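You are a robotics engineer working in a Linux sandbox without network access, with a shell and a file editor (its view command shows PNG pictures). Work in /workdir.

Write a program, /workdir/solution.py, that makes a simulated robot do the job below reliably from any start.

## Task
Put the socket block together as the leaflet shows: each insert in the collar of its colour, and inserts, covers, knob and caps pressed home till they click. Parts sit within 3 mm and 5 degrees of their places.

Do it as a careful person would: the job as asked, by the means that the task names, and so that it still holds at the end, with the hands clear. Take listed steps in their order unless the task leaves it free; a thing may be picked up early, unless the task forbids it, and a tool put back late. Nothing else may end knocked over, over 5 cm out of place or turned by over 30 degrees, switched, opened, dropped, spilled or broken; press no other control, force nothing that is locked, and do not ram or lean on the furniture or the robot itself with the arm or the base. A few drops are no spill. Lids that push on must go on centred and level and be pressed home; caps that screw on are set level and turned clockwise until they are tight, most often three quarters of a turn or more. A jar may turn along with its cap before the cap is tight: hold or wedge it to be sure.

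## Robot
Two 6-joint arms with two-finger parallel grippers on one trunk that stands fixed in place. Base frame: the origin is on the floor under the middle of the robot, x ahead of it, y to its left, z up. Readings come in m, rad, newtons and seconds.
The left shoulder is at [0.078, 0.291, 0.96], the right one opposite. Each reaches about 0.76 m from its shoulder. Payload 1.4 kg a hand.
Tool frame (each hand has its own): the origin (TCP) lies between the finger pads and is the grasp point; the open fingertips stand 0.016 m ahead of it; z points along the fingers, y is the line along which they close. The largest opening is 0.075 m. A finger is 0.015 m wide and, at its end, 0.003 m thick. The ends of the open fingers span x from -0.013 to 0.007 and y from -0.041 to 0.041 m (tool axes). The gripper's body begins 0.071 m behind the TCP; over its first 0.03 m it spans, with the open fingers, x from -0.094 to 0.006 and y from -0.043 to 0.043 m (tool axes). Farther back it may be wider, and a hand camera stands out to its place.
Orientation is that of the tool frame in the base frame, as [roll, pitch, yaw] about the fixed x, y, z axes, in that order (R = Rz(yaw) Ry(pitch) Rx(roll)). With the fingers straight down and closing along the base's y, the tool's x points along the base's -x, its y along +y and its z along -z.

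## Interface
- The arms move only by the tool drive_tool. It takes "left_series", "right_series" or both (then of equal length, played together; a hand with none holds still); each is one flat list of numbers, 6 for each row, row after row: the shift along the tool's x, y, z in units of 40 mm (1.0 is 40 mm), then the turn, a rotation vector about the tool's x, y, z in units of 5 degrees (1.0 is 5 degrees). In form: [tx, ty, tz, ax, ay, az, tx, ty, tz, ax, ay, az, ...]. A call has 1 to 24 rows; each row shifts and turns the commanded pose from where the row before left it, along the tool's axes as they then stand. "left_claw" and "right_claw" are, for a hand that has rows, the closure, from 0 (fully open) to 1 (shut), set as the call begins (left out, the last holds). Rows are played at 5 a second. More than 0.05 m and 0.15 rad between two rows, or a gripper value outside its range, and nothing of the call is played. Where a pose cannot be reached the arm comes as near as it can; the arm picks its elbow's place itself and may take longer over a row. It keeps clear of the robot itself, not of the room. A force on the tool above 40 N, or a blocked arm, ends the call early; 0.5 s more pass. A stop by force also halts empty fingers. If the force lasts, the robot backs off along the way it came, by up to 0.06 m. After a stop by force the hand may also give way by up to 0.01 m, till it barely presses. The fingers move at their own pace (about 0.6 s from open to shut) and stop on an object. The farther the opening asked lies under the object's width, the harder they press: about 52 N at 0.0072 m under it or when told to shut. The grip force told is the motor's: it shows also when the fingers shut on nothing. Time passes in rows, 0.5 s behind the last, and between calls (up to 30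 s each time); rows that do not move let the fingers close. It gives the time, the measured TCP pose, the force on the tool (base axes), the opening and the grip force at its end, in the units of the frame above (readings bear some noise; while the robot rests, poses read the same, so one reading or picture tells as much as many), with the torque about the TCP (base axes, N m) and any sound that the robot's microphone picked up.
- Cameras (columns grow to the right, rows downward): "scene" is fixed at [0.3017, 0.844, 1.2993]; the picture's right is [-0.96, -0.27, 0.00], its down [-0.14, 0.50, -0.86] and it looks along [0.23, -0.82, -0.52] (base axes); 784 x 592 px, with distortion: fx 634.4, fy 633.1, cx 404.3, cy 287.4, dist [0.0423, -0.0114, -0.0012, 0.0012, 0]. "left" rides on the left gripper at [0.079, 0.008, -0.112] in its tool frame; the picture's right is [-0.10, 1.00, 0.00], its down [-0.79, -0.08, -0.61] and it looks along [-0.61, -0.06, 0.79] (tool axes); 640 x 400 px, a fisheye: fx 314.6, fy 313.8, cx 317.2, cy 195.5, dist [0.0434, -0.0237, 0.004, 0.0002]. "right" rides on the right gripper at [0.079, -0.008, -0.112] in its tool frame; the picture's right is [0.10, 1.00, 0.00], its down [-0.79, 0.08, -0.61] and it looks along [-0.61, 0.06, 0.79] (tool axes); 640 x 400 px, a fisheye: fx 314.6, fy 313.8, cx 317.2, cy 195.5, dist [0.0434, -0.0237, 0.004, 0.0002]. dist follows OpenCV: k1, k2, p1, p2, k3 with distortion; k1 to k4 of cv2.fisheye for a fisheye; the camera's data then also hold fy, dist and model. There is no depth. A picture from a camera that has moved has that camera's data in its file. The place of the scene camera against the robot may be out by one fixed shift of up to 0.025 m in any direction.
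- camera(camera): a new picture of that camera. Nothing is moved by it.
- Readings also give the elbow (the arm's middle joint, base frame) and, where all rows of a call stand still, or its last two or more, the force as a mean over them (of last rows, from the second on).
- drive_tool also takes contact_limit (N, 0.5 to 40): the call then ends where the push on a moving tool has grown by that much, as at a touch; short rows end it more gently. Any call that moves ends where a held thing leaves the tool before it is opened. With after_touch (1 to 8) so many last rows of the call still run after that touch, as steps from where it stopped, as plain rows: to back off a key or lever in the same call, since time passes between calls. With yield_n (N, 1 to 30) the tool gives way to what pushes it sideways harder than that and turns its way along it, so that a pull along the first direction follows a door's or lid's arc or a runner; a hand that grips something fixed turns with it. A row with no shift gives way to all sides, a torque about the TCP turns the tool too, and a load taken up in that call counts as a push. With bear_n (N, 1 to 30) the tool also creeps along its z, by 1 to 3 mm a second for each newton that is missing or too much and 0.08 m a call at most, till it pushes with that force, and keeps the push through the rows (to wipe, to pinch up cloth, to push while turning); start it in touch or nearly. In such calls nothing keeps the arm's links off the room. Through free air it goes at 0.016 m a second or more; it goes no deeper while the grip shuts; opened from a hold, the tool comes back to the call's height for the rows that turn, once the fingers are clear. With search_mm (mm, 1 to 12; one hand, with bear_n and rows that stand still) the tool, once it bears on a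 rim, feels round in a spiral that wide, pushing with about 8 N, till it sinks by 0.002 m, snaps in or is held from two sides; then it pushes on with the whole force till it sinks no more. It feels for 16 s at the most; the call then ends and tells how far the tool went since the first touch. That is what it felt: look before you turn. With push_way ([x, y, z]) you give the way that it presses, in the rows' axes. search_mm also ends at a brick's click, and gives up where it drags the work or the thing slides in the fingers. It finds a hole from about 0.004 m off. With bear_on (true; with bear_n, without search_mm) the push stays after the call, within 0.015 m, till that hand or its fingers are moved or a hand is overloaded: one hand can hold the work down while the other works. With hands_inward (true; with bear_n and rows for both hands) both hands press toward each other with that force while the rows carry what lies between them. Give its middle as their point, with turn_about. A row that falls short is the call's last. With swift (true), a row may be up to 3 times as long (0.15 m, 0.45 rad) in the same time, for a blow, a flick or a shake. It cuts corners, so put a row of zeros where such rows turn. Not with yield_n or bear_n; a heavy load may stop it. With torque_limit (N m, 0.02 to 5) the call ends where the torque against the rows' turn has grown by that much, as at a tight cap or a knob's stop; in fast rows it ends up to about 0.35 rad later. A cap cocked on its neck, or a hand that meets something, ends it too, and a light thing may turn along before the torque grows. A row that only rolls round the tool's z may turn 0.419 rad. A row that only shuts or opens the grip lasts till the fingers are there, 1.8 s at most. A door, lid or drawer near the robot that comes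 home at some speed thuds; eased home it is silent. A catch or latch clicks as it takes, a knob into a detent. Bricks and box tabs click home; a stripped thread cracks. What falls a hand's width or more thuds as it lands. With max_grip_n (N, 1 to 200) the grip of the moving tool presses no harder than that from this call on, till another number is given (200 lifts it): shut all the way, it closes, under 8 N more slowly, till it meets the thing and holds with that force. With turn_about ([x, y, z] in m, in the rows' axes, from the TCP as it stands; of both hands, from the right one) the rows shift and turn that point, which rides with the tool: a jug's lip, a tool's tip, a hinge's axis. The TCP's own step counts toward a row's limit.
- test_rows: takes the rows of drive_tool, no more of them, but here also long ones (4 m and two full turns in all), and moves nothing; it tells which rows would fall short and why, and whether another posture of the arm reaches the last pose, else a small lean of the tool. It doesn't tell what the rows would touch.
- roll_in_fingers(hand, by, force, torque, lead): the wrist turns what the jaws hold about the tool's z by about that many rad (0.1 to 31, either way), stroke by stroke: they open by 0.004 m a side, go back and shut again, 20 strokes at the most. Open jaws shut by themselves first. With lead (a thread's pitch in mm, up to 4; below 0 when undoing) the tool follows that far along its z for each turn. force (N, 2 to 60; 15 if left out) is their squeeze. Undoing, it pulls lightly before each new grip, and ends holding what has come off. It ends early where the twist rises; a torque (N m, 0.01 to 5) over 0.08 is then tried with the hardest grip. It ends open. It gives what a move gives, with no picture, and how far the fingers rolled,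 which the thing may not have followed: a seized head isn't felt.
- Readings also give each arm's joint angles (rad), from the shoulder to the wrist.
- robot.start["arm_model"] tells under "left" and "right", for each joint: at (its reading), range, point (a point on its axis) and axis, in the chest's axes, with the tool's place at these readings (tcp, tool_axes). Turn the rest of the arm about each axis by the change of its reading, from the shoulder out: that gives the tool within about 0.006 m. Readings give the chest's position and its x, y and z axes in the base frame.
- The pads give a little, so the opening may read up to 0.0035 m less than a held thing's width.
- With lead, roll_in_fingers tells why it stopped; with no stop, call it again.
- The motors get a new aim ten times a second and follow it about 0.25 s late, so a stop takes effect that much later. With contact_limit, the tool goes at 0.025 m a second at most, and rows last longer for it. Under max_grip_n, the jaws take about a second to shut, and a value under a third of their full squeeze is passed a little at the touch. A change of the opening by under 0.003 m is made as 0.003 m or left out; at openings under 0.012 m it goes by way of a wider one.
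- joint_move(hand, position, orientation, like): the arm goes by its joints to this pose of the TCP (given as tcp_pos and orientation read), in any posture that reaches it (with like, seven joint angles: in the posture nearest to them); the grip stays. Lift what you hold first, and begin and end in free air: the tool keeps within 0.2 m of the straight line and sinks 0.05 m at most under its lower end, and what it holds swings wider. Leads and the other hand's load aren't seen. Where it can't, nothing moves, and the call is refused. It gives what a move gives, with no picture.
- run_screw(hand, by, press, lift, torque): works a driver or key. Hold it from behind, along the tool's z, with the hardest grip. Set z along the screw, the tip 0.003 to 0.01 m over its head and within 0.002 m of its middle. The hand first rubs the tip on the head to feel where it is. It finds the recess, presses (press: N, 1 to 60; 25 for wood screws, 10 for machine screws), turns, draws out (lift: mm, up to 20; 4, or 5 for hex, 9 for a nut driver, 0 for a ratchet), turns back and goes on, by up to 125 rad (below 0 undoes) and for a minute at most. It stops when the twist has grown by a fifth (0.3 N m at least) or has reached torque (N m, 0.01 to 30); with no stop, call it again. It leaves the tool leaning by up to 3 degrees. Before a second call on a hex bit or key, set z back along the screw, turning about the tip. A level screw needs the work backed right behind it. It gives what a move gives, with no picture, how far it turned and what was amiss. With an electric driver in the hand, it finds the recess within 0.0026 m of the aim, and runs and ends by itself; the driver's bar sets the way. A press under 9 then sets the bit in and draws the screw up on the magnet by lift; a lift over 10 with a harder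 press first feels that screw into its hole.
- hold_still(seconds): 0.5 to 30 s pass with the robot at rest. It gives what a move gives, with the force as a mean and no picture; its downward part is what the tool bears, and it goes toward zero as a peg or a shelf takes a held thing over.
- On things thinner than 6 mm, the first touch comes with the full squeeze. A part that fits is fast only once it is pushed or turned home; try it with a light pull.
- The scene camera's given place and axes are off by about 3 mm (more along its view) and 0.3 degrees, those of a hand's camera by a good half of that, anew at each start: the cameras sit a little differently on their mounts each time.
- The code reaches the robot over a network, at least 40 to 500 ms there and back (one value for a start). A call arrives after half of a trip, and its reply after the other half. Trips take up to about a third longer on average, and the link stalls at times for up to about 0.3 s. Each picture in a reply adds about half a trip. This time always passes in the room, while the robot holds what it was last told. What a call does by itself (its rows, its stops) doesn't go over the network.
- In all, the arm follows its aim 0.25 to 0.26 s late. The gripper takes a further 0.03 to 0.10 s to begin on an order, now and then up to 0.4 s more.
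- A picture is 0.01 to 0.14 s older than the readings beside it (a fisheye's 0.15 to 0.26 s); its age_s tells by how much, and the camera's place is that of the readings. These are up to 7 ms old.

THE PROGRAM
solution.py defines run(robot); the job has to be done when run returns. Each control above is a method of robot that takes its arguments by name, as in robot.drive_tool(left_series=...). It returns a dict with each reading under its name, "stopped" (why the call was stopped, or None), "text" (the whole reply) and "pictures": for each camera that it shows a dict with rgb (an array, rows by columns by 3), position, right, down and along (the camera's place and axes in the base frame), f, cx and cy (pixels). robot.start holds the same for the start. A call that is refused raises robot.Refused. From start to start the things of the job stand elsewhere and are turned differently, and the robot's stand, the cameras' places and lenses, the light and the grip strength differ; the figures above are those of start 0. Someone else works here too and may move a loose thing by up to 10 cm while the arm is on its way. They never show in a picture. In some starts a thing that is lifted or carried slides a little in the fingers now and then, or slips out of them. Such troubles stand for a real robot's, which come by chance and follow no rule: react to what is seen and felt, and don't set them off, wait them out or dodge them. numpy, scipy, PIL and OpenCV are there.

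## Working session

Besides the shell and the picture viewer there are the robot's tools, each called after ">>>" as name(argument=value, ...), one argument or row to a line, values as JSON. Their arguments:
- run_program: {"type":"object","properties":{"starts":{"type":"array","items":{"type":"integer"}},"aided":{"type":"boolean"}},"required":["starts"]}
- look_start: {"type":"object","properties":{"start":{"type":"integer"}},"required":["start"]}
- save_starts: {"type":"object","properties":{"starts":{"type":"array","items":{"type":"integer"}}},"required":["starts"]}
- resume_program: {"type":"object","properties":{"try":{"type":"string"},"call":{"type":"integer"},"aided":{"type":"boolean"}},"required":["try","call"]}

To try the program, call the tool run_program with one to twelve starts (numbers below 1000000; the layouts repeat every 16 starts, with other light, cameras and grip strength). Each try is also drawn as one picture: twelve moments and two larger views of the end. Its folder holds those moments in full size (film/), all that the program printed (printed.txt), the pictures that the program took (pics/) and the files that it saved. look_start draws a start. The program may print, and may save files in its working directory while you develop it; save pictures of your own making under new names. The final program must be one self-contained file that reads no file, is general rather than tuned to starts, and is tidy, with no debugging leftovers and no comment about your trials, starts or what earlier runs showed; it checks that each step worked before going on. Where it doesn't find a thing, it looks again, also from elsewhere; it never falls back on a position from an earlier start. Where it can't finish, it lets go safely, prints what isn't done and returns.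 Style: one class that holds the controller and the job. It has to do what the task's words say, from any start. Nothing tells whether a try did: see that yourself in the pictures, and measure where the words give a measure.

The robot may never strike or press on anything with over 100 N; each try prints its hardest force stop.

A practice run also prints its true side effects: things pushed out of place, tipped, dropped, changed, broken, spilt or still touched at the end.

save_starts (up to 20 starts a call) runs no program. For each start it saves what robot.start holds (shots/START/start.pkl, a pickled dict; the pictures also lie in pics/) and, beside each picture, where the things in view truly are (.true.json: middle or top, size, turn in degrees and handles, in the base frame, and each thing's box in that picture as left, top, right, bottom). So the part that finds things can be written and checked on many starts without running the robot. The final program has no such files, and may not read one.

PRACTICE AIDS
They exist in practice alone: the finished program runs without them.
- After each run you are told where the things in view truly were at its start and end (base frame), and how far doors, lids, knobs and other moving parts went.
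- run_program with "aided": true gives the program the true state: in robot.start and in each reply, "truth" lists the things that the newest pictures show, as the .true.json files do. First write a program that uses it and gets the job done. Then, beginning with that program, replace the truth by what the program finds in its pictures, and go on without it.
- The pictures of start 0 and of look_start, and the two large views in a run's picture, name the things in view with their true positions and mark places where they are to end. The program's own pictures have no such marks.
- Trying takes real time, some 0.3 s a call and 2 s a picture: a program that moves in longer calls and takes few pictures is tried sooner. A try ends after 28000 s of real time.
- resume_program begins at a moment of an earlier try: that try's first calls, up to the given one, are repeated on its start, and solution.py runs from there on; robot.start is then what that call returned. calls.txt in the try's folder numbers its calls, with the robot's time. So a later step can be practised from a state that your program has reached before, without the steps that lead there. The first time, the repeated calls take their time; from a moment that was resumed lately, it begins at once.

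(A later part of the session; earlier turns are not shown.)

```bash
cd /workdir && cat src/p0_head.py src/p60_job.py src/p5_plan.py
```

```text
"""Puts the socket block together: inserts, frame, covers, knob and caps, in the leaflet's order."""
import itertools
from collections import Counter
from contextlib import suppress
from types import SimpleNamespace as Record

import cv2
import numpy as np
from scipy.optimize import least_squares
from scipy.sparse import csr_matrix
from scipy.spatial import ConvexHull
from scipy.spatial.transform import Rotation

MM = 0.001
DEG = np.pi / 180
EX, EY, EZ = np.eye(3)
HANDS = ("left", "right")


# ---------------------------------------------------------------- poses (4 x 4 matrices)

def unit(v):
    return v / (np.linalg.norm(v, axis=-1, keepdims=True) + 1e-12)


def rot(vector):
    return cv2.Rodrigues(np.asarray(vector, float))[0]


def rotvec(matrix):
    return Rotation.from_matrix(matrix[:3, :3]).as_rotvec()


def pose(place=(0, 0, 0), turn=np.eye(3)):
    out = np.eye(4)
    out[:3, :3], out[:3, 3] = turn, place
    return out


def spin(axis, degrees):
    return pose(turn=rot(axis * degrees * DEG))


def inv(p):
    return pose(-p[:3, :3].T @ p[:3, 3], p[:3, :3].T)


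def carry(p, points):
    """The points, given in the frame of pose p (or of a stack of poses), in the outer frame."""
    return points @ np.swapaxes(p[..., :3, :3], -1, -2) + p[..., None, :3, 3]


def moved(p, shift):
    return pose(p[:3, 3] + shift, p[:3, :3])


def gap(a, b):
    """Distance and angle between two poses."""
    cosine = (np.sum(a[:3, :3] * b[:3, :3]) - 1) / 2
    return np.linalg.norm(a[:3, 3] - b[:3, 3]), np.arccos(np.clip(cosine, -1, 1))


def swing(a, b):
    """The smallest rotation that takes direction a to direction b."""
    axis = np.cross(a, b)
    return rot(unit(axis) * np.arctan2(np.linalg.norm(axis), a @ b))


# ---------------------------------------------------------------- the controller and the job

# Places of the left tool to look over the work from (x, y, z, heading, lean); the right one's are mirrored.
SURVEY = [(0.28, 0.06, 0.97, -15, 15), (0.36, 0.03, 0.97, -30, 15), (0.44, 0.24, 0.93, -45, 15),
          (0.48, 0.42, 0.93, -75, 15), (0.36, 0.36, 0.93, -90, -15), (0.32, 0.30, 0.97, 5, 15)]


class SocketBlockJob:
    """Finds the parts with the hand cameras and fits them one by one, steering by sight against the box."""

    def __init__(self, robot):
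        self.robot = robot
        self.arms = []
        for name, side in zip(HANDS, (1, -1)):
            points = np.array(robot.start["arm_model"][name]["point"]) + robot.start["chest position"]
            root = pose(np.r_[points[0, :2], points[1, 2]])
            self.arms.append(Record(name=name, side=side, told_root=root, root=root, offset=np.zeros(6), sag=np.zeros(6),
                                    way=np.zeros(6), blocked=[], slack=0.0, part=None))
        self.clicks = self.pops = self.surveys = 0
        self.failed = Counter()  # how often each check or step has failed with the part that is being put on
        self.note(robot.start)
        for arm in self.arms:
            arm.sent, arm.parked, arm.adrift = arm.read.copy(), False, True
            arm.mount = camera_mount(robot.start["pictures"][arm.name], arm.read_tool)
        self.box, self.board = make_thing("box", box_pieces(), 3), make_thing("board", board_pieces(), 12)
        self.parts = make_parts()

    # ------------------------------------------------------------ moving

    def note(self, reply):
        """Takes over the readings of a reply."""
        self.reply = reply
        heard = " ".join(line for line in reply["text"].splitlines() if line.startswith("heard"))
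        self.clicks, self.pops = self.clicks + heard.count("snap"), self.pops + heard.count("pop")
        for arm in self.arms:
            turn = Rotation.from_euler("xyz", reply[arm.name + "_orientation"]).as_matrix()
            arm.read_tool = pose(reply[arm.name + "_tcp_pos"], turn)
            arm.read = solve_joints(arm.told_root, arm.read_tool)[0]
            arm.q = arm.read + arm.offset
            arm.tool = chain(arm.root, arm.q)[0]
            arm.opening = reply[arm.name + "_grip_width"]

    def play(self, arm, path, opening=None, pace=1.0, rest=0, free=True, **options):
        """Commands the joints along a path. Tells whether it was played to its end."""
        joints = [arm.sent]
        for q in path:
            start, goal = joints[-1], q - arm.offset
            for count in itertools.count(max(1, int(np.abs(goal - start).max() / (0.14 * pace)))):
                steps = np.linspace(start, goal, count + 1)
                tools = chain(arm.root, steps)[0]
                if (np.array([gap(a, b) for a, b in zip(tools, tools[1:])]) < pace * np.array([0.045, 0.14])).all():
                    break
            joints += list(steps[1:])
        joints += joints[-1:] * rest
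        tools = chain(arm.root, np.array(joints))[0]
        rows = [np.r_[step[:3, 3] / 0.04, rotvec(step) / (5 * DEG)] for step in map(np.matmul, map(inv, tools), tools[1:])]
        if opening is not None:
            options[arm.name + "_claw"] = float(np.clip(1 - opening / FULL_OPENING, 0, 1))
        for first in range(0, len(rows), 24):
            series = {arm.name + "_series": np.ravel(rows[first:first + 24]).tolist()}
            self.note(self.robot.drive_tool(**series, **options))
            arm.sent = joints[min(first + 24, len(rows))]
            halted = self.reply["stopped"] or arm.name + " hand out of reach" in self.reply["text"]
            if halted:
                arm.sent, arm.adrift = arm.read.copy(), True
            if arm.part and arm.opening < 0.45 * arm.width:
                part, arm.part = arm.part, None
                part.pose = resting(part.shape, pose(turn=(arm.tool @ arm.hold)[:3, :3]), self.under(arm.tool[:3, 3], True))
                self.failed["grip"] += 1
                self.play(arm, [], opening=arm.opening + 0.012, rest=2)
                self.rise(arm, 0.03 * EZ)
                raise RuntimeError("it slipped out of the fingers")
            if halted:
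                return False
        if free:
            arm.sent = arm.read + np.clip(arm.sent - arm.read, -2.5 * DEG, 2.5 * DEG)
        return True

    def retake(self, arm):
        """After a stop the robot's command is not known exactly: sets it outright, in free air."""
        if arm.adrift:
            goal = solve_joints(arm.told_root, moved(arm.read_tool, 0.01 * EZ))[0]
            tool = chain(arm.told_root, goal)[0]
            with suppress(self.robot.Refused):
                self.note(self.robot.joint_move(hand=arm.name, position=tool[:3, 3].tolist(),
                                                orientation=Rotation.from_matrix(tool[:3, :3]).as_euler("xyz").tolist()))
                arm.sent, arm.adrift = goal, False

    def outline(self, arm, opening=None):
        """Points on the hand and on what it holds, in the tool's frame."""
        hand = hand_points(max(arm.opening, opening or 0))
        return np.vstack([hand, carry(arm.hold, arm.part.shape.points)]) if arm.part else hand

    def route(self, arm, goal, opening=None):
        """Joint waypoints to the goal: up clear of the parts, across, and down."""
        points = self.outline(arm, opening)
        crates = own_body(arm.side)
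        if self.box.pose is not None:
            crates.append(crate(self.box.pose, (0, 0, 0.05), (0.16, 0.055, 0.05)))
        ends = chain(arm.root, np.array([arm.q, goal]))[0]
        if gap(*ends)[0] < 0.025 and gap(*ends)[1] < 12 * DEG:
            return [goal]
        home = solve_joints(arm.root, pose((0.38, 0.24 * arm.side, 0.95), hand_turn(0, 10)))[0]
        best = None
        for extra, via in itertools.product((0, 0.02, 0.04, 0.07, 0.11), ([], [home])):
            lifts = np.maximum(TRAVEL_FLOOR + 0.003 + extra - carry(ends, points)[..., 2].min(-1), 0)
            up, down = (solve_joints(arm.root, np.array([moved(end, EZ * lift * k) for k in (0.5, 1)]))[0]
                        for end, lift in zip(ends, lifts))
            cross = [up[1]] + via + [down[1]]
            steps = np.vstack([np.linspace(a, b, 14) for a, b in zip(cross, cross[1:])])
            room = clearance(carry(chain(arm.root, steps)[0], points), crates, TRAVEL_FLOOR).min()
            cost = extra + 0.09 * len(via) - 20 * min(room, 0)
            if best is None or cost < best[0]:
                best = cost, (list(up) if lifts[0] else []) + via + (list(down[::-1]) if lifts[1] else []) + [goal]
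        return best[1]

    def go(self, arm, tool, opening=None):
        for _ in range(3):
            self.retake(arm)
            if self.play(arm, self.route(arm, solve_joints(arm.root, tool)[0], opening), opening, rest=1):
                return
        raise RuntimeError(f"the {arm.name} arm is held up")

    def park(self, arm):
        if not arm.parked:
            self.go(arm, pose((0.27, 0.45 * arm.side, 0.97), hand_turn(25 * arm.side, 5)))
            arm.parked = True

    def travel(self, arm, tool, opening=None):
        """Takes the tool to a pose in free air, with the other arm out of the way."""
        for other in self.arms:
            if other is not arm:
                self.park(other)
        arm.parked = False
        self.go(arm, tool, opening)

    def land(self, arm, tool, up=EZ, free=True):
        """Comes down to a pose with every joint under way, so that the friction of each can be allowed for. The joints
        keep to the ways they last landed in, where they can, so that their backlash is the same as in the last picture."""
        goal = solve_joints(arm.root, tool)[0]
        turns = np.array(list(itertools.product((-3, -1.5, 0, 1.5, 3), repeat=3)))
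        starts = np.array([moved(tool, 0.014 * up) @ pose(PAD, rot(turn * DEG)) @ pose(-PAD) for turn in turns])
        runs = goal - solve_joints(arm.root, starts)[0]
        shares = np.clip(runs / (2 * DRAG + BACKLASH), -1, 1)
        run = runs[np.argmax((np.abs(shares) + shares * arm.way) @ [2, 1, 1, 1, 1, 0.3] - 0.05 * np.abs(turns).sum(1))]
        arm.way, drag = np.sign(run), np.sign(run) * DRAG
        path = [-run - drag] * 2 + [drag - share * run for share in (1, 0.7, 0.4, 0.15, 0)]
        self.play(arm, goal + arm.sag + np.array(path), free=False)
        if free:
            arm.sag = np.clip(arm.sag + goal - arm.q - 0.4 * np.clip(goal - arm.q, -2 * DRAG, 2 * DRAG), -4 * DRAG, 4 * DRAG)
        return ((tool - arm.tool) @ np.r_[PAD, 1])[:3]

    def bearing(self, arm, tool, force, point):
        """The joint commands that make the soft arm, held at this pose, push with a force through a point."""
        q = solve_joints(arm.root, tool)[0]
        return q + arm.sag + jacobian(arm.root, q, point)[:3].T @ force / STIFFNESS

    def ease(self, arm, goal, rows, **options):
        """Takes the joint commands evenly to a goal, whatever the hand is up against."""
        return self.play(arm, np.linspace(arm.sent + arm.offset, goal, rows + 1)[1:], free=False, **options)

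    def rise(self, arm, shift):
        """Takes the push off the hand and draws it straight away."""
        tools = np.array([moved(arm.tool, share * shift) for share in (0, 0.2, 0.45, 0.7, 1)])
        path = solve_joints(arm.root, tools)[0]
        lead = np.clip(3 * (path[-1] - path[0]) / 4, -DRAG, DRAG)
        self.play(arm, path + arm.sag + lead, rest=1)
        self.retake(arm)


# ---------------------------------------------------------------- the parts, and ways to hold them

PAD = np.array([-0.5, 0, 8.5]) * MM  # middle of a finger's 15 mm square end, in the tool's frame
TIP = np.array([7, 0, 16]) * MM  # the fingers' lowest edge when the hand leans forward
WIDE, NARROW = 0.016, 0.006  # how much wider than a loose part the fingers open round it, and where room is short
ROOMY_GRIPS = [(False, WIDE, 0, 0), (True, WIDE, 0, 0), (True, NARROW, 0, 0)]
TIGHT_GRIPS = [(True, NARROW, slack * MM, higher * MM) for slack, higher in ((2, 0), (2, 4), (4, 0), (4, 4), (4, 8), (7, 8))]
SIDE_RESTS = [spin(EX, 90), spin(EX, -90)]
END_RESTS = [spin(EY, 90), spin(EY, -90)]
UPRIGHT, UPSIDE_DOWN = np.eye(4), spin(EX, 180)


def make_grips(holds, setback):
    """Tool poses in a part's frame. A hold is (heading, x, z, width, fitting), in degrees and mm.

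    A hold for fitting keeps the fingers above z; any other has their ends centred there and comes from all round.
    A hand that leans far, to reach far, takes hold nearer by `setback`.
    """
    rows = []
    for heading, x, z, width, fitting in holds:
        for back, lean in itertools.product((0, 180), range(-40, 61, 5) if fitting else range(-180, 180, 10)):
            rise = 7.5 * (abs(np.cos(lean * DEG)) + abs(np.sin(lean * DEG))) * fitting
            place = (x, 0, z + rise) + hand_turn(heading + back, 0)[:, 0] * np.interp(lean, (25, 40), (0, setback))
            rows.append((pose(place * MM, hand_turn(heading + back, lean)) @ pose(-PAD), width * MM, fitting))
    tools, widths, fitting = map(np.array, zip(*rows))
    return Record(tool=tools, width=widths, fitting=fitting)


def make_thing(name, pieces, step=1.5, **facts):
    return Record(name=name, pieces=pieces, shape=make_shape(step, pieces), rough=make_shape(2.5 * step, pieces),
                  pose=None, **facts)


def make_part(name, pieces, seats, turns, holds, rests, joint, press, looks=None, setback=0):
    """A loose part; lengths in mm. `seats` are its places (x, z) on the box, and it fits them in `turns` turns.

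    It looks the same from above in `looks` turns, if those are more. `press` is the height on it where the fingertips
    push it home, and how far apart they stand for that.
    """
    turns, looks = (np.array([spin(EZ, 360 * k / count) for k in range(count)]) for count in (turns, looks or turns))
    part = make_thing(name, pieces, seats=[pose((x * MM, 0, z * MM)) for x, z in seats], turns=turns, looks=looks,
                      grips=make_grips(holds, setback), rests=[UPRIGHT] + rests, joint=joint, press=np.array(press) * MM,
                      round=len(turns) > 4, seat=None, places=[], done=False, duds=[], score=0)
    part.size = round(part.shape.half[0] / MM)
    return part


def make_joint(entry, depth, lip=(0, 0), slope=(0, 0), offset=(0, 0), aside=3.5, askew=8.0, spare=6.0, leeway=0.0, clicks=True):
    """How a part meets the box, in mm and degrees.

    It meets the rim `entry` over its seat and is safely in at `depth` under that, less any `leeway` while the fingers
    are in the way, if it is no more than `aside` off centre and `askew` off level. Its corner at `lip` (x, y) goes in
    first, tilted by `slope` and set back by `offset` (inward for a peg; outward, below zero, for what goes over one).
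    The fingers have `spare` room to let go of it.
    """
    return Record(entry=entry * MM, depth=depth * MM, lip=np.array(lip) * MM, slope=np.array(slope) * DEG,
                  offset=np.array(offset) * MM, aside=aside * MM, askew=askew * DEG, spare=spare * MM,
                  leeway=leeway * MM, clicks=clicks)


def make_parts():
    """The parts in the order in which they go on."""
    parts, all_rests = [], SIDE_RESTS + END_RESTS + [UPSIDE_DOWN]
    for name, paint, x in (("socket", DARK, 0), ("switch", RED, -PITCH), ("timer", BLUE, PITCH)):
        holds = [(90, 0, 19, 46, True), (0, 0, 19, 40, True), (90, 0, 20, 46, False), (0, 0, 20, 40, False)]
        parts.append(make_part(name + " insert", insert_pieces(paint), [(x, 19)], 2, holds, all_rests,
                               make_joint(32, 14, (23, 20), (5.5, 6), (3.5, 3.5)), (43, 20)))
    parts.append(make_part("frame", frame_pieces(), [(0, BOX_TOP)], 2, [(90, 35.5, 3, 18, True)], [],
                           make_joint(4, 4, aside=6, askew=3, spare=2.2, leeway=1.3, clicks=False), (7, 66), setback=15))
    for name, pieces, x, height in (("socket", socket_cover_pieces(), 0, 20.5), ("switch", switch_cover_pieces(), -PITCH, 16),
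                                    ("timer", timer_cover_pieces(), PITCH, 14.1)):
        holds = [(heading, 0, z, 56, fitting) for heading in (90, 0) for z, fitting in ((4, True), (4, False), (11, False))]
        parts.append(make_part(name + " cover", pieces, [(x, 54)], 2, holds, all_rests,
                               make_joint(8, 7, (19, 15), (3, 4), (-2, -2)), (height, 44), 4 if name == "timer" else 2))
    parts.append(make_part("knob", knob_pieces(), [(PITCH, 68.1)], 12,
                           [(90, 0, 3.5, 27, True), (90, 0, 4.5, 27, False), (90, 0, 12, 27, False)],
                           SIDE_RESTS + [UPSIDE_DOWN], make_joint(9.9, 8, aside=7), (17, 6)))
    for _ in range(2):
        parts.append(make_part("cap", cap_pieces(), [(-HOLE_X, 37), (HOLE_X, 37)], 12,
                               [(90, 0, 10.5, 23.5, True), (90, 0, 9.5, 23.5, False), (90, 0, 15, 23.5, False)],
                               SIDE_RESTS + [UPSIDE_DOWN], make_joint(10, 8, aside=7), (22, 6)))
    return parts


def way_up(tools):
    """The way nearest to straight up that slides the fingers off what lies between them."""
    return unit(EZ - tools[..., :3, 1] * tools[..., 2:3, 1])


def hand_costs(arm, tools, crates, opening, spare=0.0, slack=0.0):
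    """How awkward each tool pose is for the arm, or infinity where it cannot be had even with some slack."""
    raised = tools.copy()
    raised[:, :3, 3] += 0.03 * way_up(tools)
    room = np.minimum(solve_joints(arm.root, tools)[1], solve_joints(arm.root, raised)[1])
    costs, k = np.full(len(tools), np.inf), np.flatnonzero(room + slack > MM)
    if len(k):
        points = hand_points(opening, spare)
        tip = points[:, 2] > -0.02
        near, far = (clearance(carry(tools[k], points[which]), crates + own_body(arm.side)) for which in (tip, ~tip))
        cost = (0.6 * (1 + tools[k, 2, 2]) + 1.5 * np.exp(-room[k] / 0.012) + 2 * tools[k, 2, 1] ** 2
                + 2 * np.exp(-np.abs(far) / 0.008) + 0.5 * np.exp(-np.abs(near) / 0.002)
                + 2 * np.maximum(0.7 + tools[k, 2, 2], 0))
        for blocked in arm.blocked:
            cost += 3 * np.exp(-np.sum(((tools[k] - blocked) / [0.6, 0.6, 0.6, 0.03]) ** 2, axis=(1, 2)))
        costs[k] = np.where((near + slack > 0.5 * MM) & (far + slack > 4 * MM), cost, np.inf)
    return costs


def grip_costs(arms, part, poses, crates, spare, slack, usable=True):
    """For each pose of a part, and each arm and grip: its cost, and which of the part's like turns is best for it."""
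    grips, variants = part.grips, (np.array(poses)[:, None] @ part.turns).reshape(-1, 4, 4)
    costs = np.full((len(variants), len(arms), len(grips.tool)), np.inf)
    level = np.abs(variants[:, 2, :3] @ grips.tool[:, :3, 1].T) < 0.62
    from_above = variants[:, 2, :3] @ grips.tool[:, :3, 2].T < -0.5
    for width in np.unique(grips.width):
        n, g = np.nonzero(level & from_above & usable & (grips.width == width))
        for a, arm in enumerate(arms if len(n) else []):
            costs[n, a, g] = hand_costs(arm, variants[n] @ grips.tool[g], crates, width, spare, slack)
    costs = costs.reshape(len(poses), len(part.turns), -1)
    return costs.min(1), costs.argmin(1)
```

```bash
cd /workdir && cat src/p3_find.py src/p4_arm.py src/dev_base.py; cat /tmp/w/cal.py
```

```text
# ---------------------------------------------------------------- finding things by their paint

TABLE_TOP, BOARD_THICK = 0.74, 0.012
CELL = 3 * MM
SURE = 0.36  # a score that makes it needless to seek a part further
FIELD = np.stack(np.meshgrid(np.arange(0.16, 0.78, CELL), np.arange(-0.54, 0.58, CELL), [TABLE_TOP]), -1)[:, :, 0]


def paint_shares(view, colours):
    """How well each colour passes for each of the paints, from 0 to 1."""
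    r, g, b = np.moveaxis(np.log(colours + 4), -1, 0)
    light, tint = np.log((colours.mean(-1) + 4) / view.level), np.abs(r - b - 0.1)
    margins = [1 + 0 * r, np.minimum(r - g, r - 2 * g + b) - 0.25, b - r - 0.2, np.minimum(-0.25 * light - 0.08, 0.45 - tint),
               np.minimum(0.4 * light - 0.1, 0.25 - tint), g - b - 0.2, np.minimum(light + 0.9, 0.3 - tint),
               np.minimum(r - b - 0.38, 0.55 - r + g)]
    return 0.5 + 0.5 * np.tanh(np.stack(margins, -1) / 0.12)


def in_sight(view, points, screens=()):
    return in_picture(view, pixels(view, points)) & ~ray_hits(view.screens + list(screens), points, view.eye)[0]


def edginess(view):
    """A picture of how near each pixel is to an edge, from 0 to 1."""
    light = view.soft.mean(-1)
    slope = np.hypot(*np.gradient(light)) / (0.4 * view.grain + 0.015 * light)
    return cv2.GaussianBlur(slope ** 2 / (slope ** 2 + 1), (0, 0), 2)


def overhead(views, surface, screens=()):
    """A map of the paints on a surface over the field, as the views show it on average; for no paint, of its edges."""
    total, weights = 0, 0.1
    for view in views:
        where = pixels(view, surface)
        shares = paint_shares(view, sample(view.soft, where))
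        shares[..., PLAIN] = sample(edginess(view), where)[..., 0]
        shows = cv2.resize(in_sight(view, surface[::3, ::3], screens).astype(np.float32), surface.shape[1::-1]) > 0.99
        weight = (shows * np.minimum(0.35 / np.linalg.norm(surface - view.eye, axis=-1), 1) ** 3)[..., None]
        total, weights = total + weight * shares, weights + weight
    usual = np.median((total / weights)[weights[..., 0] > 0.3], axis=0) if np.max(weights) > 0.3 else 0
    return ((total + 0.1 * usual) / weights).astype(np.float32)


def likely_places(paints, paint, shape, count, allowed=1.0):
    """The cells of a map where a patch of paint, or a loop of edges, has about the shape's outline; best first, each
    with its yaw."""
    radius = np.linalg.norm(shape.half[:2])
    smear = 0.3 * shape.half[2] + CELL * (paint == PLAIN)
    reach = np.arange(-int(radius / CELL) - 10, int(radius / CELL) + 11) * CELL
    cells = np.stack(np.meshgrid(reach, reach, [-0.01]), -1)[:, :, 0]
    core, inner, between, outer = (ray_hits(shape.solids, cells, 100 * EZ, grow)[0]
                                   for grow in (-smear, smear, 2 * smear, 2 * smear + 9 * MM))
    inner, ring = inner & ~(core & (paint == PLAIN)), outer & ~between
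    stencil = (inner / inner.sum() - ring / max(ring.sum(), inner.sum())).astype(np.float32)
    yaws = np.arange(0, 180, min(0.012 / radius / DEG, 30))
    turns = [cv2.getRotationMatrix2D((len(reach) // 2,) * 2, -yaw, 1) for yaw in yaws]
    fits = np.array([cv2.filter2D(paints[..., paint], -1, cv2.warpAffine(stencil, turn, stencil.shape))
                     for turn in turns])
    best = fits.max(0) * allowed
    places = []
    while len(places) < count and best.max() > 0.06:
        cell = np.unravel_index(best.argmax(), best.shape)
        places.append((cell, yaws[fits[:, cell[0], cell[1]].argmax()]))
        best[np.linalg.norm(FIELD - FIELD[cell], axis=-1) < max(radius, 0.025)] = 0
    return places


def box_guesses(view):
    """Poses of the box that put its red and blue collars on patches of those colours."""
    surface = FIELD + (BOARD_THICK + COLLAR_TOP * MM) * EZ
    paints, patches = overhead([view], surface), []
    for paint in (RED, BLUE):
        stats = cv2.connectedComponentsWithStats((paints[..., paint] > 0.3).astype(np.uint8))[2][1:]
        patches.append([surface[y + high // 2, x + wide // 2] for x, y, wide, high, area in stats if area > 10])
    return [pose((red + blue) / 2, swing(EX, unit(blue - red))) @ pose(-COLLAR_TOP * MM * EZ)
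            for red, blue in itertools.product(*patches) if abs(np.linalg.norm(blue - red) - 2 * PITCH * MM) < 0.025]


def paint_match(view, shape, poses, screens=()):
    """For each pose, how well the picture has the shape's paint at its spots."""
    eye = eye_in(view, poses)
    h, i = np.nonzero(np.sum(unit(eye[:, None] - shape.spot_at) * shape.spot_face, -1) > 0.2)
    points = turned(poses, h, shape.spot_at[i]) + poses[h, :3, 3]
    shows = in_sight(view, points, screens) & ~ray_hits(shape.solids, shape.spot_at[i], eye[h], -0.25 * MM)[0]
    shaded = (shape.paint[0] == WHITE) & (turned(poses, h, shape.spot_face[i])[:, 2] < 0.7)
    shares = paint_shares(view, sample(view.fine, pixels(view, points)))
    right = np.where(shaded, shares[:, GREY], shares[:, shape.paint[0]])
    return np.bincount(h, shows * right, len(poses)) / (np.bincount(h, shows, len(poses)) + 0.2)


def evidence(view, thing, shape, poses, screens=()):
    """For each pose, how much of the picture speaks for the thing lying so, and the most that could."""
    shares, counts = support([view], shape, poses, screens)
    lean = np.max([poses[:, 2, :3] @ rest[2, :3] for rest in thing.rests], axis=0)
    usual = 1 - 0.05 * (1 - poses[:, 2, 2]) - 0.08 * np.minimum((1 - lean) / 0.03, 1)
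    return counts * (shares - 0.3) / 0.7 * np.sqrt(paint_match(view, shape, poses, screens)) * usual, counts


def resting(shape, turn, spot):
    """The pose of a shape that lies turned this way with its middle over a spot of the floor."""
    middle = turn[:3, :3] @ shape.middle
    return moved(turn, spot - [middle[0], middle[1], (shape.points @ turn[2, :3]).min()])


def lies(part, spot, yaw):
    """The ways in which a part may lie over a spot. The frame only lies flat, but may be mistaken by a window."""
    if len(part.rests) == 1:
        flat = resting(part.shape, spin(EZ, yaw), spot + 0.008 * EZ)
        return np.array([flat @ pose(windows * PITCH * MM * EX) for windows in (0, -1, 1)])
    return np.array([resting(part.shape, spin(EZ, yaw + more) @ rest, spot) for rest in part.rests
                     for more in range(0, 1 if part.round and rest[2, 2] ** 2 > 0.5 else 180, 30)])


def centre(thing, p):
    return p[:3, :3] @ thing.shape.middle + p[:3, 3]


def jostled(shape, poses, count, shift, degrees):
    """Each pose as it is and, `count` in all, shifted and tilted at random about the shape's middle."""
    out = np.repeat(poses, count, 0)
    noise = np.random.default_rng(len(out)).normal(size=(len(out), 6)) * np.r_[shift, shift, shift / 2, [degrees * DEG] * 3]
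    noise[::count] = 0
    middles = carry(out, shape.middle[None])[:, 0] + noise[:, :3]
    out[:, :3, :3] = Rotation.from_rotvec(noise[:, 3:]).as_matrix() @ out[:, :3, :3]
    out[:, :3, 3] = middles - out[:, :3, :3] @ shape.middle
    return out


def search(view, thing, first, screens):
    """The few best poses of a thing in a view, each of another lie, from guesses that may be well out."""
    shape, tie = thing.rough, ties(np.array([15, 15, 4]) * MM, 12 * DEG)
    kept, guesses = np.zeros((0, 4, 4)), jostled(shape, first, 2, 6 * MM, 0)
    for wide in (True, False, False):
        poses = np.vstack([kept, fit([view], shape, guesses, (14, 12, 9, 5, 3) if wide else (8, 5, 3, 3), tie, screens)])
        poses = poses[np.argsort(-evidence(view, thing, shape, poses, screens)[0])]
        kept = []
        while len(poses) and len(kept) < 4:
            kept.append(poses[0])
            alike = np.einsum("hij,tij->ht", poses[:, :3, :3], (poses[0] @ thing.turns)[:, :3, :3]).max(1)
            poses = poses[alike < 1 + 2 * np.cos(25 * DEG)]
        kept = np.array(kept)
        guesses = jostled(shape, kept, 6, 3 * MM, 9)
        if wide:
            shift = (centre(thing, kept[0]) - centre(thing, first[0])) * [1, 1, 0]
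            overturned = [kept[0] @ pose(shape.middle) @ spin(EZ, yaw) @ rest @ pose(-shape.middle)
                          for rest in thing.rests for yaw in (0, 90)]
            guesses = np.vstack([guesses, pose(shift) @ first, overturned])
    return kept


def refit(view, thing, poses, screens):
    """Each of the poses, found elsewhere, as this view shows it best."""
    tie = ties(6 * MM, 4 * DEG)
    tries = fit([view], thing.rough, jostled(thing.rough, poses, 5, 3 * MM, 0), (6, 4, 3), tie, screens)
    best = evidence(view, thing, thing.rough, tries, screens)[0].reshape(len(poses), -1).argmax(1)
    return fit([view], thing.shape, tries[5 * np.arange(len(poses)) + best], (3, 2), tie, screens)


def recognise(views, thing, guesses, screens=()):
    """The pose near the guesses that the nearest views bear out best, with the evidence for it and its score."""
    spots = carry(guesses[0], thing.rough.spot_at)
    worth = np.array([in_sight(view, spots, screens).mean() ** 3 / np.linalg.norm(spots.mean(0) - view.eye) for view in views])
    chosen = [views[k] for k in np.argsort(-worth)[:3] if worth[k] >= 0.25 * worth.max()]
    poses = np.vstack([search(view, thing, guesses, screens) for view in chosen[:2]])
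    fits = np.array([refit(view, thing, poses, screens) for view in chosen])
    gains, counts = np.swapaxes([evidence(view, thing, thing.shape, p, screens) for view, p in zip(chosen, fits)], 0, 1)
    sunk = carry(guesses, thing.shape.points)[..., 2].min() - carry(fits, thing.shape.points)[..., 2].min(-1)
    gains *= 1 - np.clip((sunk - 3 * MM) / 0.02, 0, 0.4)
    k = gains.sum(0).argmax()
    weights = np.maximum(gains[:, k], 1) ** 2
    middle = np.average(carry(fits[:, k], thing.shape.middle[None])[:, 0], 0, weights)
    turn = Rotation.from_matrix(fits[:, k, :3, :3]).mean(weights).as_matrix()
    return Record(pose=pose(middle - turn @ thing.shape.middle, turn), gain=gains[:, k].mean(), eye=chosen[0].eye,
                  score=gains[:, k].sum() / (counts[:, k].sum() + 1))


# ---------------------------------------------------------------- the arm and the hand

SHOULDER_OUT, UPPER_ARM, FOREARM, WRIST = 0.02, 0.264, np.array([0.245, 0, 0.06]), 0.074
TCP_FROM_WRIST = np.array([0.044, 0, 0.1663])
JOINT_LOW = np.array([-2.5, -1.53, 0.6, -1.53, -1.53, -2.05])
JOINT_HIGH = np.array([2.5, 2.05, 3.05, 1.53, 1.53, 2.05])
STIFFNESS = np.array([80.0, 80, 80, 10, 10, 10])  # N m per rad that a joint's command leads it by
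DRAG = np.array([0.22, 0.7, 0.45, 0.4, 0.38, 0.35]) * DEG  # what a moving joint trails its command by
BACKLASH = np.array([0.3, 0, 0, 0, 0, 0]) * DEG
JOINT_DOUBT = np.array([0.6, 0.7, 0.8, 2.5, 1.5, 2.5]) * DEG  # how far a joint's reading may be out
FOOTING_TILT, FOOTING_DOUBT = np.array([0, -1.2, 0]) * DEG, np.array([0.4, 0.4, 0.2]) * DEG
LEAST_BEND = JOINT_LOW[2] - np.arctan2(FOREARM[2], FOREARM[0])  # a straighter elbow can snap through
STRETCH = (UPPER_ARM + np.linalg.norm(FOREARM)) * np.cos(LEAST_BEND / 2)
FULL_OPENING = 0.075
# Sections of a finger in mm: z, x of its flared edge, thickness. Its straight edge is at x = 7.
FINGER = np.array([[16, -8, 3], [8, -11, 3.5], [0, -14, 5], [-12, -19, 7.5], [-25, -26, 10], [-37, -36, 14],
                   [-48, -49, 17], [-58, -67, 21], [-68, -94, 24]], float)
CAMERA_AT = np.array([0.079, 0, -0.112])
CLEAR_SIGHT = unit(np.array([-0.36, 0, 0.93]))  # a way from the camera that the fingers are not in


def about(axis, angles):
    return Rotation.from_rotvec(np.multiply.outer(angles, axis)).as_matrix()


def chain(root, q):
    """For an arm that stands at pose `root` with joint angles q (one set or many): the tool's pose, and each
    joint's point and axis."""
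    q = np.asarray(q, float)
    base = root[:3, :3] @ about(EZ, q[..., 0])
    upper = base @ about(EY, q[..., 1])
    fore = upper @ about(EY, q[..., 2] - np.pi / 2)
    link = fore @ about(EY, q[..., 3])
    hand = link @ about(EZ, q[..., 4]) @ rot(EY * np.pi / 2) @ about(EZ, q[..., 5])
    shoulder = root[:3, 3] + SHOULDER_OUT * base[..., 0]
    elbow = shoulder + UPPER_ARM * upper[..., 2]
    cuff = elbow + fore @ FOREARM
    wrist = cuff + WRIST * link[..., 0]
    tool = np.broadcast_to(np.eye(4), q.shape[:-1] + (4, 4)).copy()
    tool[..., :3, :3], tool[..., :3, 3] = hand, wrist + hand @ TCP_FROM_WRIST
    points = np.stack([root[:3, 3] + 0 * wrist, shoulder, elbow, cuff, wrist, wrist], -2)
    return tool, points, np.stack([base[..., 2]] + [base[..., 1]] * 3 + [link[..., 2], hand[..., 2]], -2)


def jacobian(root, q, point):
    _, points, axes = chain(root, q)
    return np.vstack([np.cross(axes, point - points).T, axes.T])


def solve_joints(root, tool):
    """Joint angles for tool poses (as near as the arm gets), and the room left to its limits in metres."""
    tool = inv(root) @ tool
    hand = tool[..., :3, :3]
    wrist = tool[..., :3, 3] - hand @ TCP_FROM_WRIST
    q = np.zeros(tool.shape[:-2] + (6,))
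    q[..., 0] = np.arctan2(wrist[..., 1], wrist[..., 0])
    local = np.swapaxes(about(EZ, q[..., 0]), -1, -2) @ hand
    pitch = np.arctan2(-local[..., 2, 2], local[..., 0, 2])
    q[..., 4] = np.arcsin(np.clip(local[..., 1, 2], -1, 1))
    q[..., 5] = np.arctan2(local[..., 1, 0], local[..., 1, 1])
    out = np.hypot(wrist[..., 0], wrist[..., 1]) - SHOULDER_OUT - WRIST * np.cos(pitch)
    up = wrist[..., 2] + WRIST * np.sin(pitch)
    span, fore = np.hypot(out, up), np.linalg.norm(FOREARM)
    bend = np.arccos(np.clip((span ** 2 - UPPER_ARM ** 2 - fore ** 2) / (2 * UPPER_ARM * fore), -1, np.cos(LEAST_BEND)))
    q[..., 1] = np.arctan2(out, up) - np.arctan2(fore * np.sin(bend), UPPER_ARM + fore * np.cos(bend))
    q[..., 2] = bend + np.arctan2(FOREARM[2], FOREARM[0])
    q[..., 3] = pitch - q[..., 1] - q[..., 2] + np.pi / 2
    limits = np.minimum(q - JOINT_LOW, JOINT_HIGH - q)[..., [0, 1, 3, 4, 5]].min(-1)
    return np.clip(q, JOINT_LOW, JOINT_HIGH), np.minimum(STRETCH - span, 0.15 * limits)


def finger_points(opening, sections):
    """Points on the skin of the two fingers, in the tool's frame."""
    return [np.array([[x, side * (opening / 2 / MM + y), z] for z, flare, thick in sections
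                      for x in np.linspace(7, flare, 3 if z > -20 else 5) for y in (0, thick)]) * MM for side in (-1, 1)]


def hand_points(opening, spare=0.0):
    """Points on the whole hand: body, motor, the camera on its stalk, and the fingers as they open by `spare` more."""
    body = [[x, y, z] for x in (-96, -68, -40, -13, 14) for y in (-48, -24, 0, 24, 48) for z in (-70, -95)]
    motor = [[-44 + 34 * np.cos(a), 34 * np.sin(a), z] for a in np.arange(8) * np.pi / 4 for z in (-125, -160)]
    camera = [[86 + x, y, -121 + z] for x, z in ((19, 0), (-19, 0), (0, 19), (0, -19), (13, 13)) for y in (-22, 0, 22)]
    stalk = [[x, y, -117] for x in (15, 35, 55) for y in (-10, 10)]
    spread = np.clip(FULL_OPENING - opening, 0, spare) / 2 / MM
    hull = np.c_[FINGER[:, 0], np.interp(FINGER[:, 0], (-54, 16), (-94, -8)), FINGER[:, 2] + spread]
    return np.vstack(finger_points(opening, hull) + [np.array(body + motor + camera + stalk) * MM])


def hand_screens(opening):
    """Convex solids, in the tool's frame, that cover the hand where its camera sees it."""
    solids = [hull_planes(f) for rows in (FINGER[:5], FINGER[4:]) for f in finger_points(opening + 2 * MM, rows)]
    return placed(solids + [hull_planes(oblong(110, 110, -66, -41), oblong(110, 110, -130, -41))], np.eye(4), 1.2 * MM)


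def finger_outline():
    """The edges of the open fingers that stand out against the table in the hand's own camera."""
    heights = (12, 6, 0, -8, -16, -25, -34, -42)
    thick, flare = (2.5, 3.6, 4.7, 6.0, 8.1, 12.0, 15.7, 19.1), (-8.1, -13.5, -18.6, -23.5, -28.5, -34.1)
    pieces = dots([CAMERA_AT], EZ, PLAIN) + solid(oblong(1, 1, -200), oblong(1, 1, -201))
    for side in (-1, 1):
        for line in (np.array([[7, side * (37.5 + y), z] for y, z in zip(thick, heights)]) * MM,
                     np.array([[x, side * 37.5, z] for x, z in zip(flare, heights)]) * MM):
            pieces += [edge(a, b, EX, EX, PLAIN) for a, b in zip(line, line[1:])]
    shape = make_shape(2, pieces)
    shape.middle = CAMERA_AT
    return shape


def camera_mount(picture, tool):
    """Where a hand's camera truly sits in the tool's frame, from how it sees the open fingers."""
    told = inv(tool) @ camera_pose(picture)
    view, shape = mount_view(make_view(picture), told), finger_outline()
    guesses = [pose(np.array(shift) * MM) for shift in itertools.product((-2.5, 0, 2.5), repeat=3)]
    poses = fit([view], shape, guesses, (8, 6, 4, 3, 2, 2), ties(4 * MM, 0.15 * DEG))
    return inv(poses[support([view], shape, poses)[0].argmax()]) @ told


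def hand_turn(heading, lean):
    """The tool's axes with the fingers down, leant forward by `lean` and facing `heading` (degrees)."""
    return rot(EZ * heading * DEG) @ rot(-EY * lean * DEG) @ np.diag([-1.0, 1, -1])


# ---------------------------------------------------------------- keeping clear

TRAVEL_FLOOR = TABLE_TOP + 0.085


def crate(p, middle, half):
    """An obstacle: a box with these half sizes round `middle` in the frame of pose p."""
    return inv(p @ pose(middle)), np.asarray(half, float)


def outside(points, obstacle):
    """How far each point lies outside an obstacle; below zero within it."""
    frame, half = obstacle
    out = np.abs(points @ frame[:3, :3].T + frame[:3, 3]) - half
    return np.linalg.norm(np.maximum(out, 0), axis=-1) + np.minimum(out.max(-1), 0)


def clearance(points, crates, floor=TABLE_TOP):
    """The least distance from each set of points (last but one axis) to the floor and the obstacles."""
    sets = points.reshape(-1, *points.shape[-2:])
    least, middles = sets[..., 2].min(-1) - floor, sets.mean(1)
    radii = np.linalg.norm(sets - middles[:, None], axis=-1).max(1)
    for obstacle in crates:
        k = np.flatnonzero(outside(middles, obstacle) - radii < np.minimum(least, 0.03))
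        least[k] = np.minimum(least[k], outside(sets[k], obstacle).min(-1))
    return least.reshape(points.shape[:-2])


def own_body(side):
    """The slab that the arms stand on, its mast, and the other arm where it waits."""
    return [crate(np.eye(4), (0.05, 0, 0.84), (0.135, 0.44, 0.045)), crate(np.eye(4), (0, 0, 1.2), (0.08, 0.06, 0.4)),
            crate(np.eye(4), (0.2, -0.47 * side, 1.1), (0.22, 0.17, 0.17)),
            crate(np.eye(4), (0.06, 0.3 * side, 0.95), (0.075, 0.06, 0.1))]


import pickle, time
np.set_printoptions(precision=1, suppress=True, linewidth=200, floatmode='fixed')
LOG = open('dev.log', 'w')
def log(*a): print(*a, file=LOG, flush=True)
TN={'frame':'cover frame','knob':'timer knob','cap':'blanking cap'}
class Spy:
    """Wraps the robot: keeps every picture with the readings and truth beside it."""
    def __init__(s, robot):
        s.r = robot; s.start = robot.start; s.Refused = robot.Refused; s.last = robot.start; s.shots = []; s.tag = ''; s.n = 0; s.now = None
    def drive_tool(s, **k):
        s.n += 1; r = s.last = s.r.drive_tool(**k)
        s.tell(r); return r
    def joint_move(s, **k):
        s.n += 1; r = s.last = s.r.joint_move(**k); s.tell(r); return r
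    def tell(s, r):
        extra = [l for l in r['text'].split('\n') if not l.startswith(('left_', 'right_', 't:', 'chest', 'left joints', 'right joints', 'stops so far'))]
        if extra or r['stopped']: log('   call', s.n, [e[:110] for e in extra])
    def camera(s, camera):
        s.n += 1; r = s.r.camera(camera=camera); p = dict(r['pictures'][camera]); s.now = r.get('truth')
        if 'heard' in r['text']: log('   CAMERA HEARD', s.n, r['text'][:200])
        p['rgb'] = cv2.imencode('.png', p['rgb'])[1]
        s.shots.append(dict(n=s.n, tag=s.tag, hand=camera, pic=p, read={k: v for k, v in s.last.items() if k.startswith(camera + '_') or k == 't'}, truth=r.get('truth')))
        return r
    def save(s):
        pickle.dump(({k: v for k, v in s.start.items() if k != 'pictures'}, s.shots), open('shots.pkl', 'wb'))
def show(J,v,*items):
    if not hasattr(J.robot,'shots'): return
    J.robot.shots[-1].setdefault('extra',[]).append(dict(cam=pose(v.eye,v.axes),poses=[it[1] for it in items],tool=[a.tool for a in J.arms],
        dots=[pixels(v,carry(p,shape.at[showing_edges(v,shape,p[None],screens)[1]])) for shape,p,screens in items],screens=[it[2] for it in items],box=J.box.pose))
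    log('   pic',J.robot.n)
def verify(J,part,p):
    c=[t for t in (J.robot.now or []) if t['name']==TN.get(part.name,part.name)]
    if c:
        m=centre(part,p); t=min(c,key=lambda t:np.linalg.norm(m-t['centre']))
        log('      truth',(m-t['centre'])*1000,'tilt',round(np.degrees(np.arccos(np.clip(p[2,2],-1,1)))),t['tilt'],'yaw',round((np.degrees(np.arctan2(p[1,0],p[0,0]))-t['yaw']+90)%180-90))
def checkpoint(J):
    log('   cp', J.robot.n, 't', J.reply['t'], 'cpu', round(time.process_time()))
    keep=('pose','seat','places','done','misses','presses','clicks','doubted','duds','score')
    pickle.dump(dict(arms=[{**vars(a),'part':a.part and [p is a.part for p in J.parts].index(True)} for a in J.arms],parts=[{k:v for k,v in vars(p).items() if k in keep} for p in J.parts],
        box=J.box.pose,board=J.board.pose,clicks=J.clicks,surveys=J.surveys,upright=J.upright),open(f'cp_{J.robot.n}.pkl','wb'))
def restore(r,path):
    S=pickle.load(open(path,'rb')); J=SocketBlockJob.__new__(SocketBlockJob); J.robot=r; r.n=int(path.split('_')[-1][:-4])
    J.parts=make_parts(); pieces=box_pieces()
    for p,d in zip(J.parts,S['parts']):
        vars(p).update(d)
        if p.done: pieces+=shifted(p.pieces,p.seat[:3,3])
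    J.arms=[Record(**{**d,'part':None if d['part'] is None else J.parts[d['part']]}) for d in S['arms']]
    for a in J.arms: vars(a).setdefault('way',np.zeros(6)); vars(a).setdefault('blocked',[]); vars(a).setdefault('slack',0)
    J.failed=Counter(); J.upright=S.get('upright',S['box'][:3,2])
    J.box,J.board=make_thing('box',pieces,3),make_thing('board',board_pieces(),12); J.box.pose,J.board.pose,J.surveys=S['box'],S['board'],S['surveys']; J.clicks=J.pops=0
    if 'left_tcp_pos' in r.start: J.note(r.start)
    J.clicks=S['clicks']
    for p in J.parts:
        vars(p).setdefault('duds',[])
        if vars(p).get('taken_from') is not None: p.places=[p.taken_from]
    return J
RESUME=None
def run(robot):
    r=Spy(robot)
    try:
        if RESUME is None: J=SocketBlockJob(r); J.run()
        else:
            def far(f): return sum(np.linalg.norm(a['read_tool'][:3,3]-r.start[a['name']+'_tcp_pos']) for a in pickle.load(open(f,'rb'))['arms'])
            f=min(RESUME.split(),key=far); log('RESUME',f,far(f)); J=restore(r,f)
            if 'experiment' in globals(): return experiment(J)
            for p in [p for p in J.parts if not p.done][:RESUME_PARTS]: J.put_on(p)
            J.finish()
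        log('END',[p.name for p in J.parts if not p.done],r.n,J.reply['t'])
    finally: r.save()
def inject(drop, slide):
    old=SocketBlockJob.fit_in; state={}
    def fit_in(J, arm, part, seat):
        rng=state.setdefault('rng',np.random.default_rng(int(abs(J.box.pose[0,3])*1e7)))
        if id(part) not in state:
            state[id(part)]=1; u=rng.random()
            if u<drop:
                off=np.r_[rng.uniform(-.025,.025,2),rng.uniform(.025,.045)]; log('INJECT drop',off*1000)
                J.travel(arm,moved(J.box.pose@seat@pose((0,0,part.joint.entry))@inv(arm.hold),off))
                J.play(arm,[],opening=arm.width+.018,rest=3); J.play(arm,[],opening=0,rest=5)
            elif u<drop+slide:
                d=np.array([rng.uniform(-4,4),0,rng.uniform(-6,6)])*MM; a=rng.uniform(-9,9); log('INJECT slide',d*1000,round(a))
                arm.hold=pose(PAD+d,rot(EY*a*DEG))@pose(-PAD)@arm.hold
        old(J,arm,part,seat)
    SocketBlockJob.fit_in=fit_in
import sol,sys,glob,json
from sol import *
sol.log=lambda *a: None
HAND=HANDS
def load(run):
    st,sh=pickle.load(open(f'/workdir/runs/{run}/shots.pkl','rb'))
    cp=sorted(glob.glob(f'/workdir/runs/{run}/cp_*.pkl'),key=lambda f:int(f.split('_')[-1][:-4]))[0]
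    J=restore(Record(start=st),cp); return J,sh
def view(J,s):
    arm=J.arms[HANDS.index(s['hand'])]; h=s['hand']; p=dict(s['pic']); p['rgb']=cv2.imdecode(p['rgb'],1); r=s['read']
    T=pose(r[h+'_tcp_pos'],Rotation.from_euler('xyz',r[h+'_orientation']).as_matrix())
    return J.aim(make_view(p,arm=arm,read=solve_joints(arm.told_root,T)[0],opening=r[h+'_grip_width'],n=s['n'],truth=s['truth']))
if __name__=='__main__':
    J,sh=load(sys.argv[1])
    for a in J.arms: print(a.name,'offset',np.degrees(a.offset),'root',(a.root-a.told_root)[:3,3]*1000,np.degrees(rotvec(a.root)),'mount',a.mount[:3,3]*1000)
    box=J.box.pose; print('box',box[:3,3]*1000,np.degrees(rotvec(box)))
    saved=[(a.offset,a.root) for a in J.arms]
    for a in J.arms: a.offset,a.root=np.zeros(6),a.told_root
    V=[view(J,s) for s in sh[:12]]; S=J.find_box(V)
    for v,seen in S:
        a=v.arm; o,r=saved[HANDS.index(a.name)]
        now=chain(r,v.read+o)[0]@inv(v.tool)@seen
        print(v.n,a.name,'score',support([v],J.box.shape,seen)[:,0] if 0 else [round(float(x[0]),2) for x in support([v],J.box.shape,seen)],'raw',(seen-box)[:3,3]*1000,np.degrees(rotvec(seen@inv(box))),'cal',(now-box)[:3,3]*1000,np.degrees(rotvec(now@inv(box))))
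```

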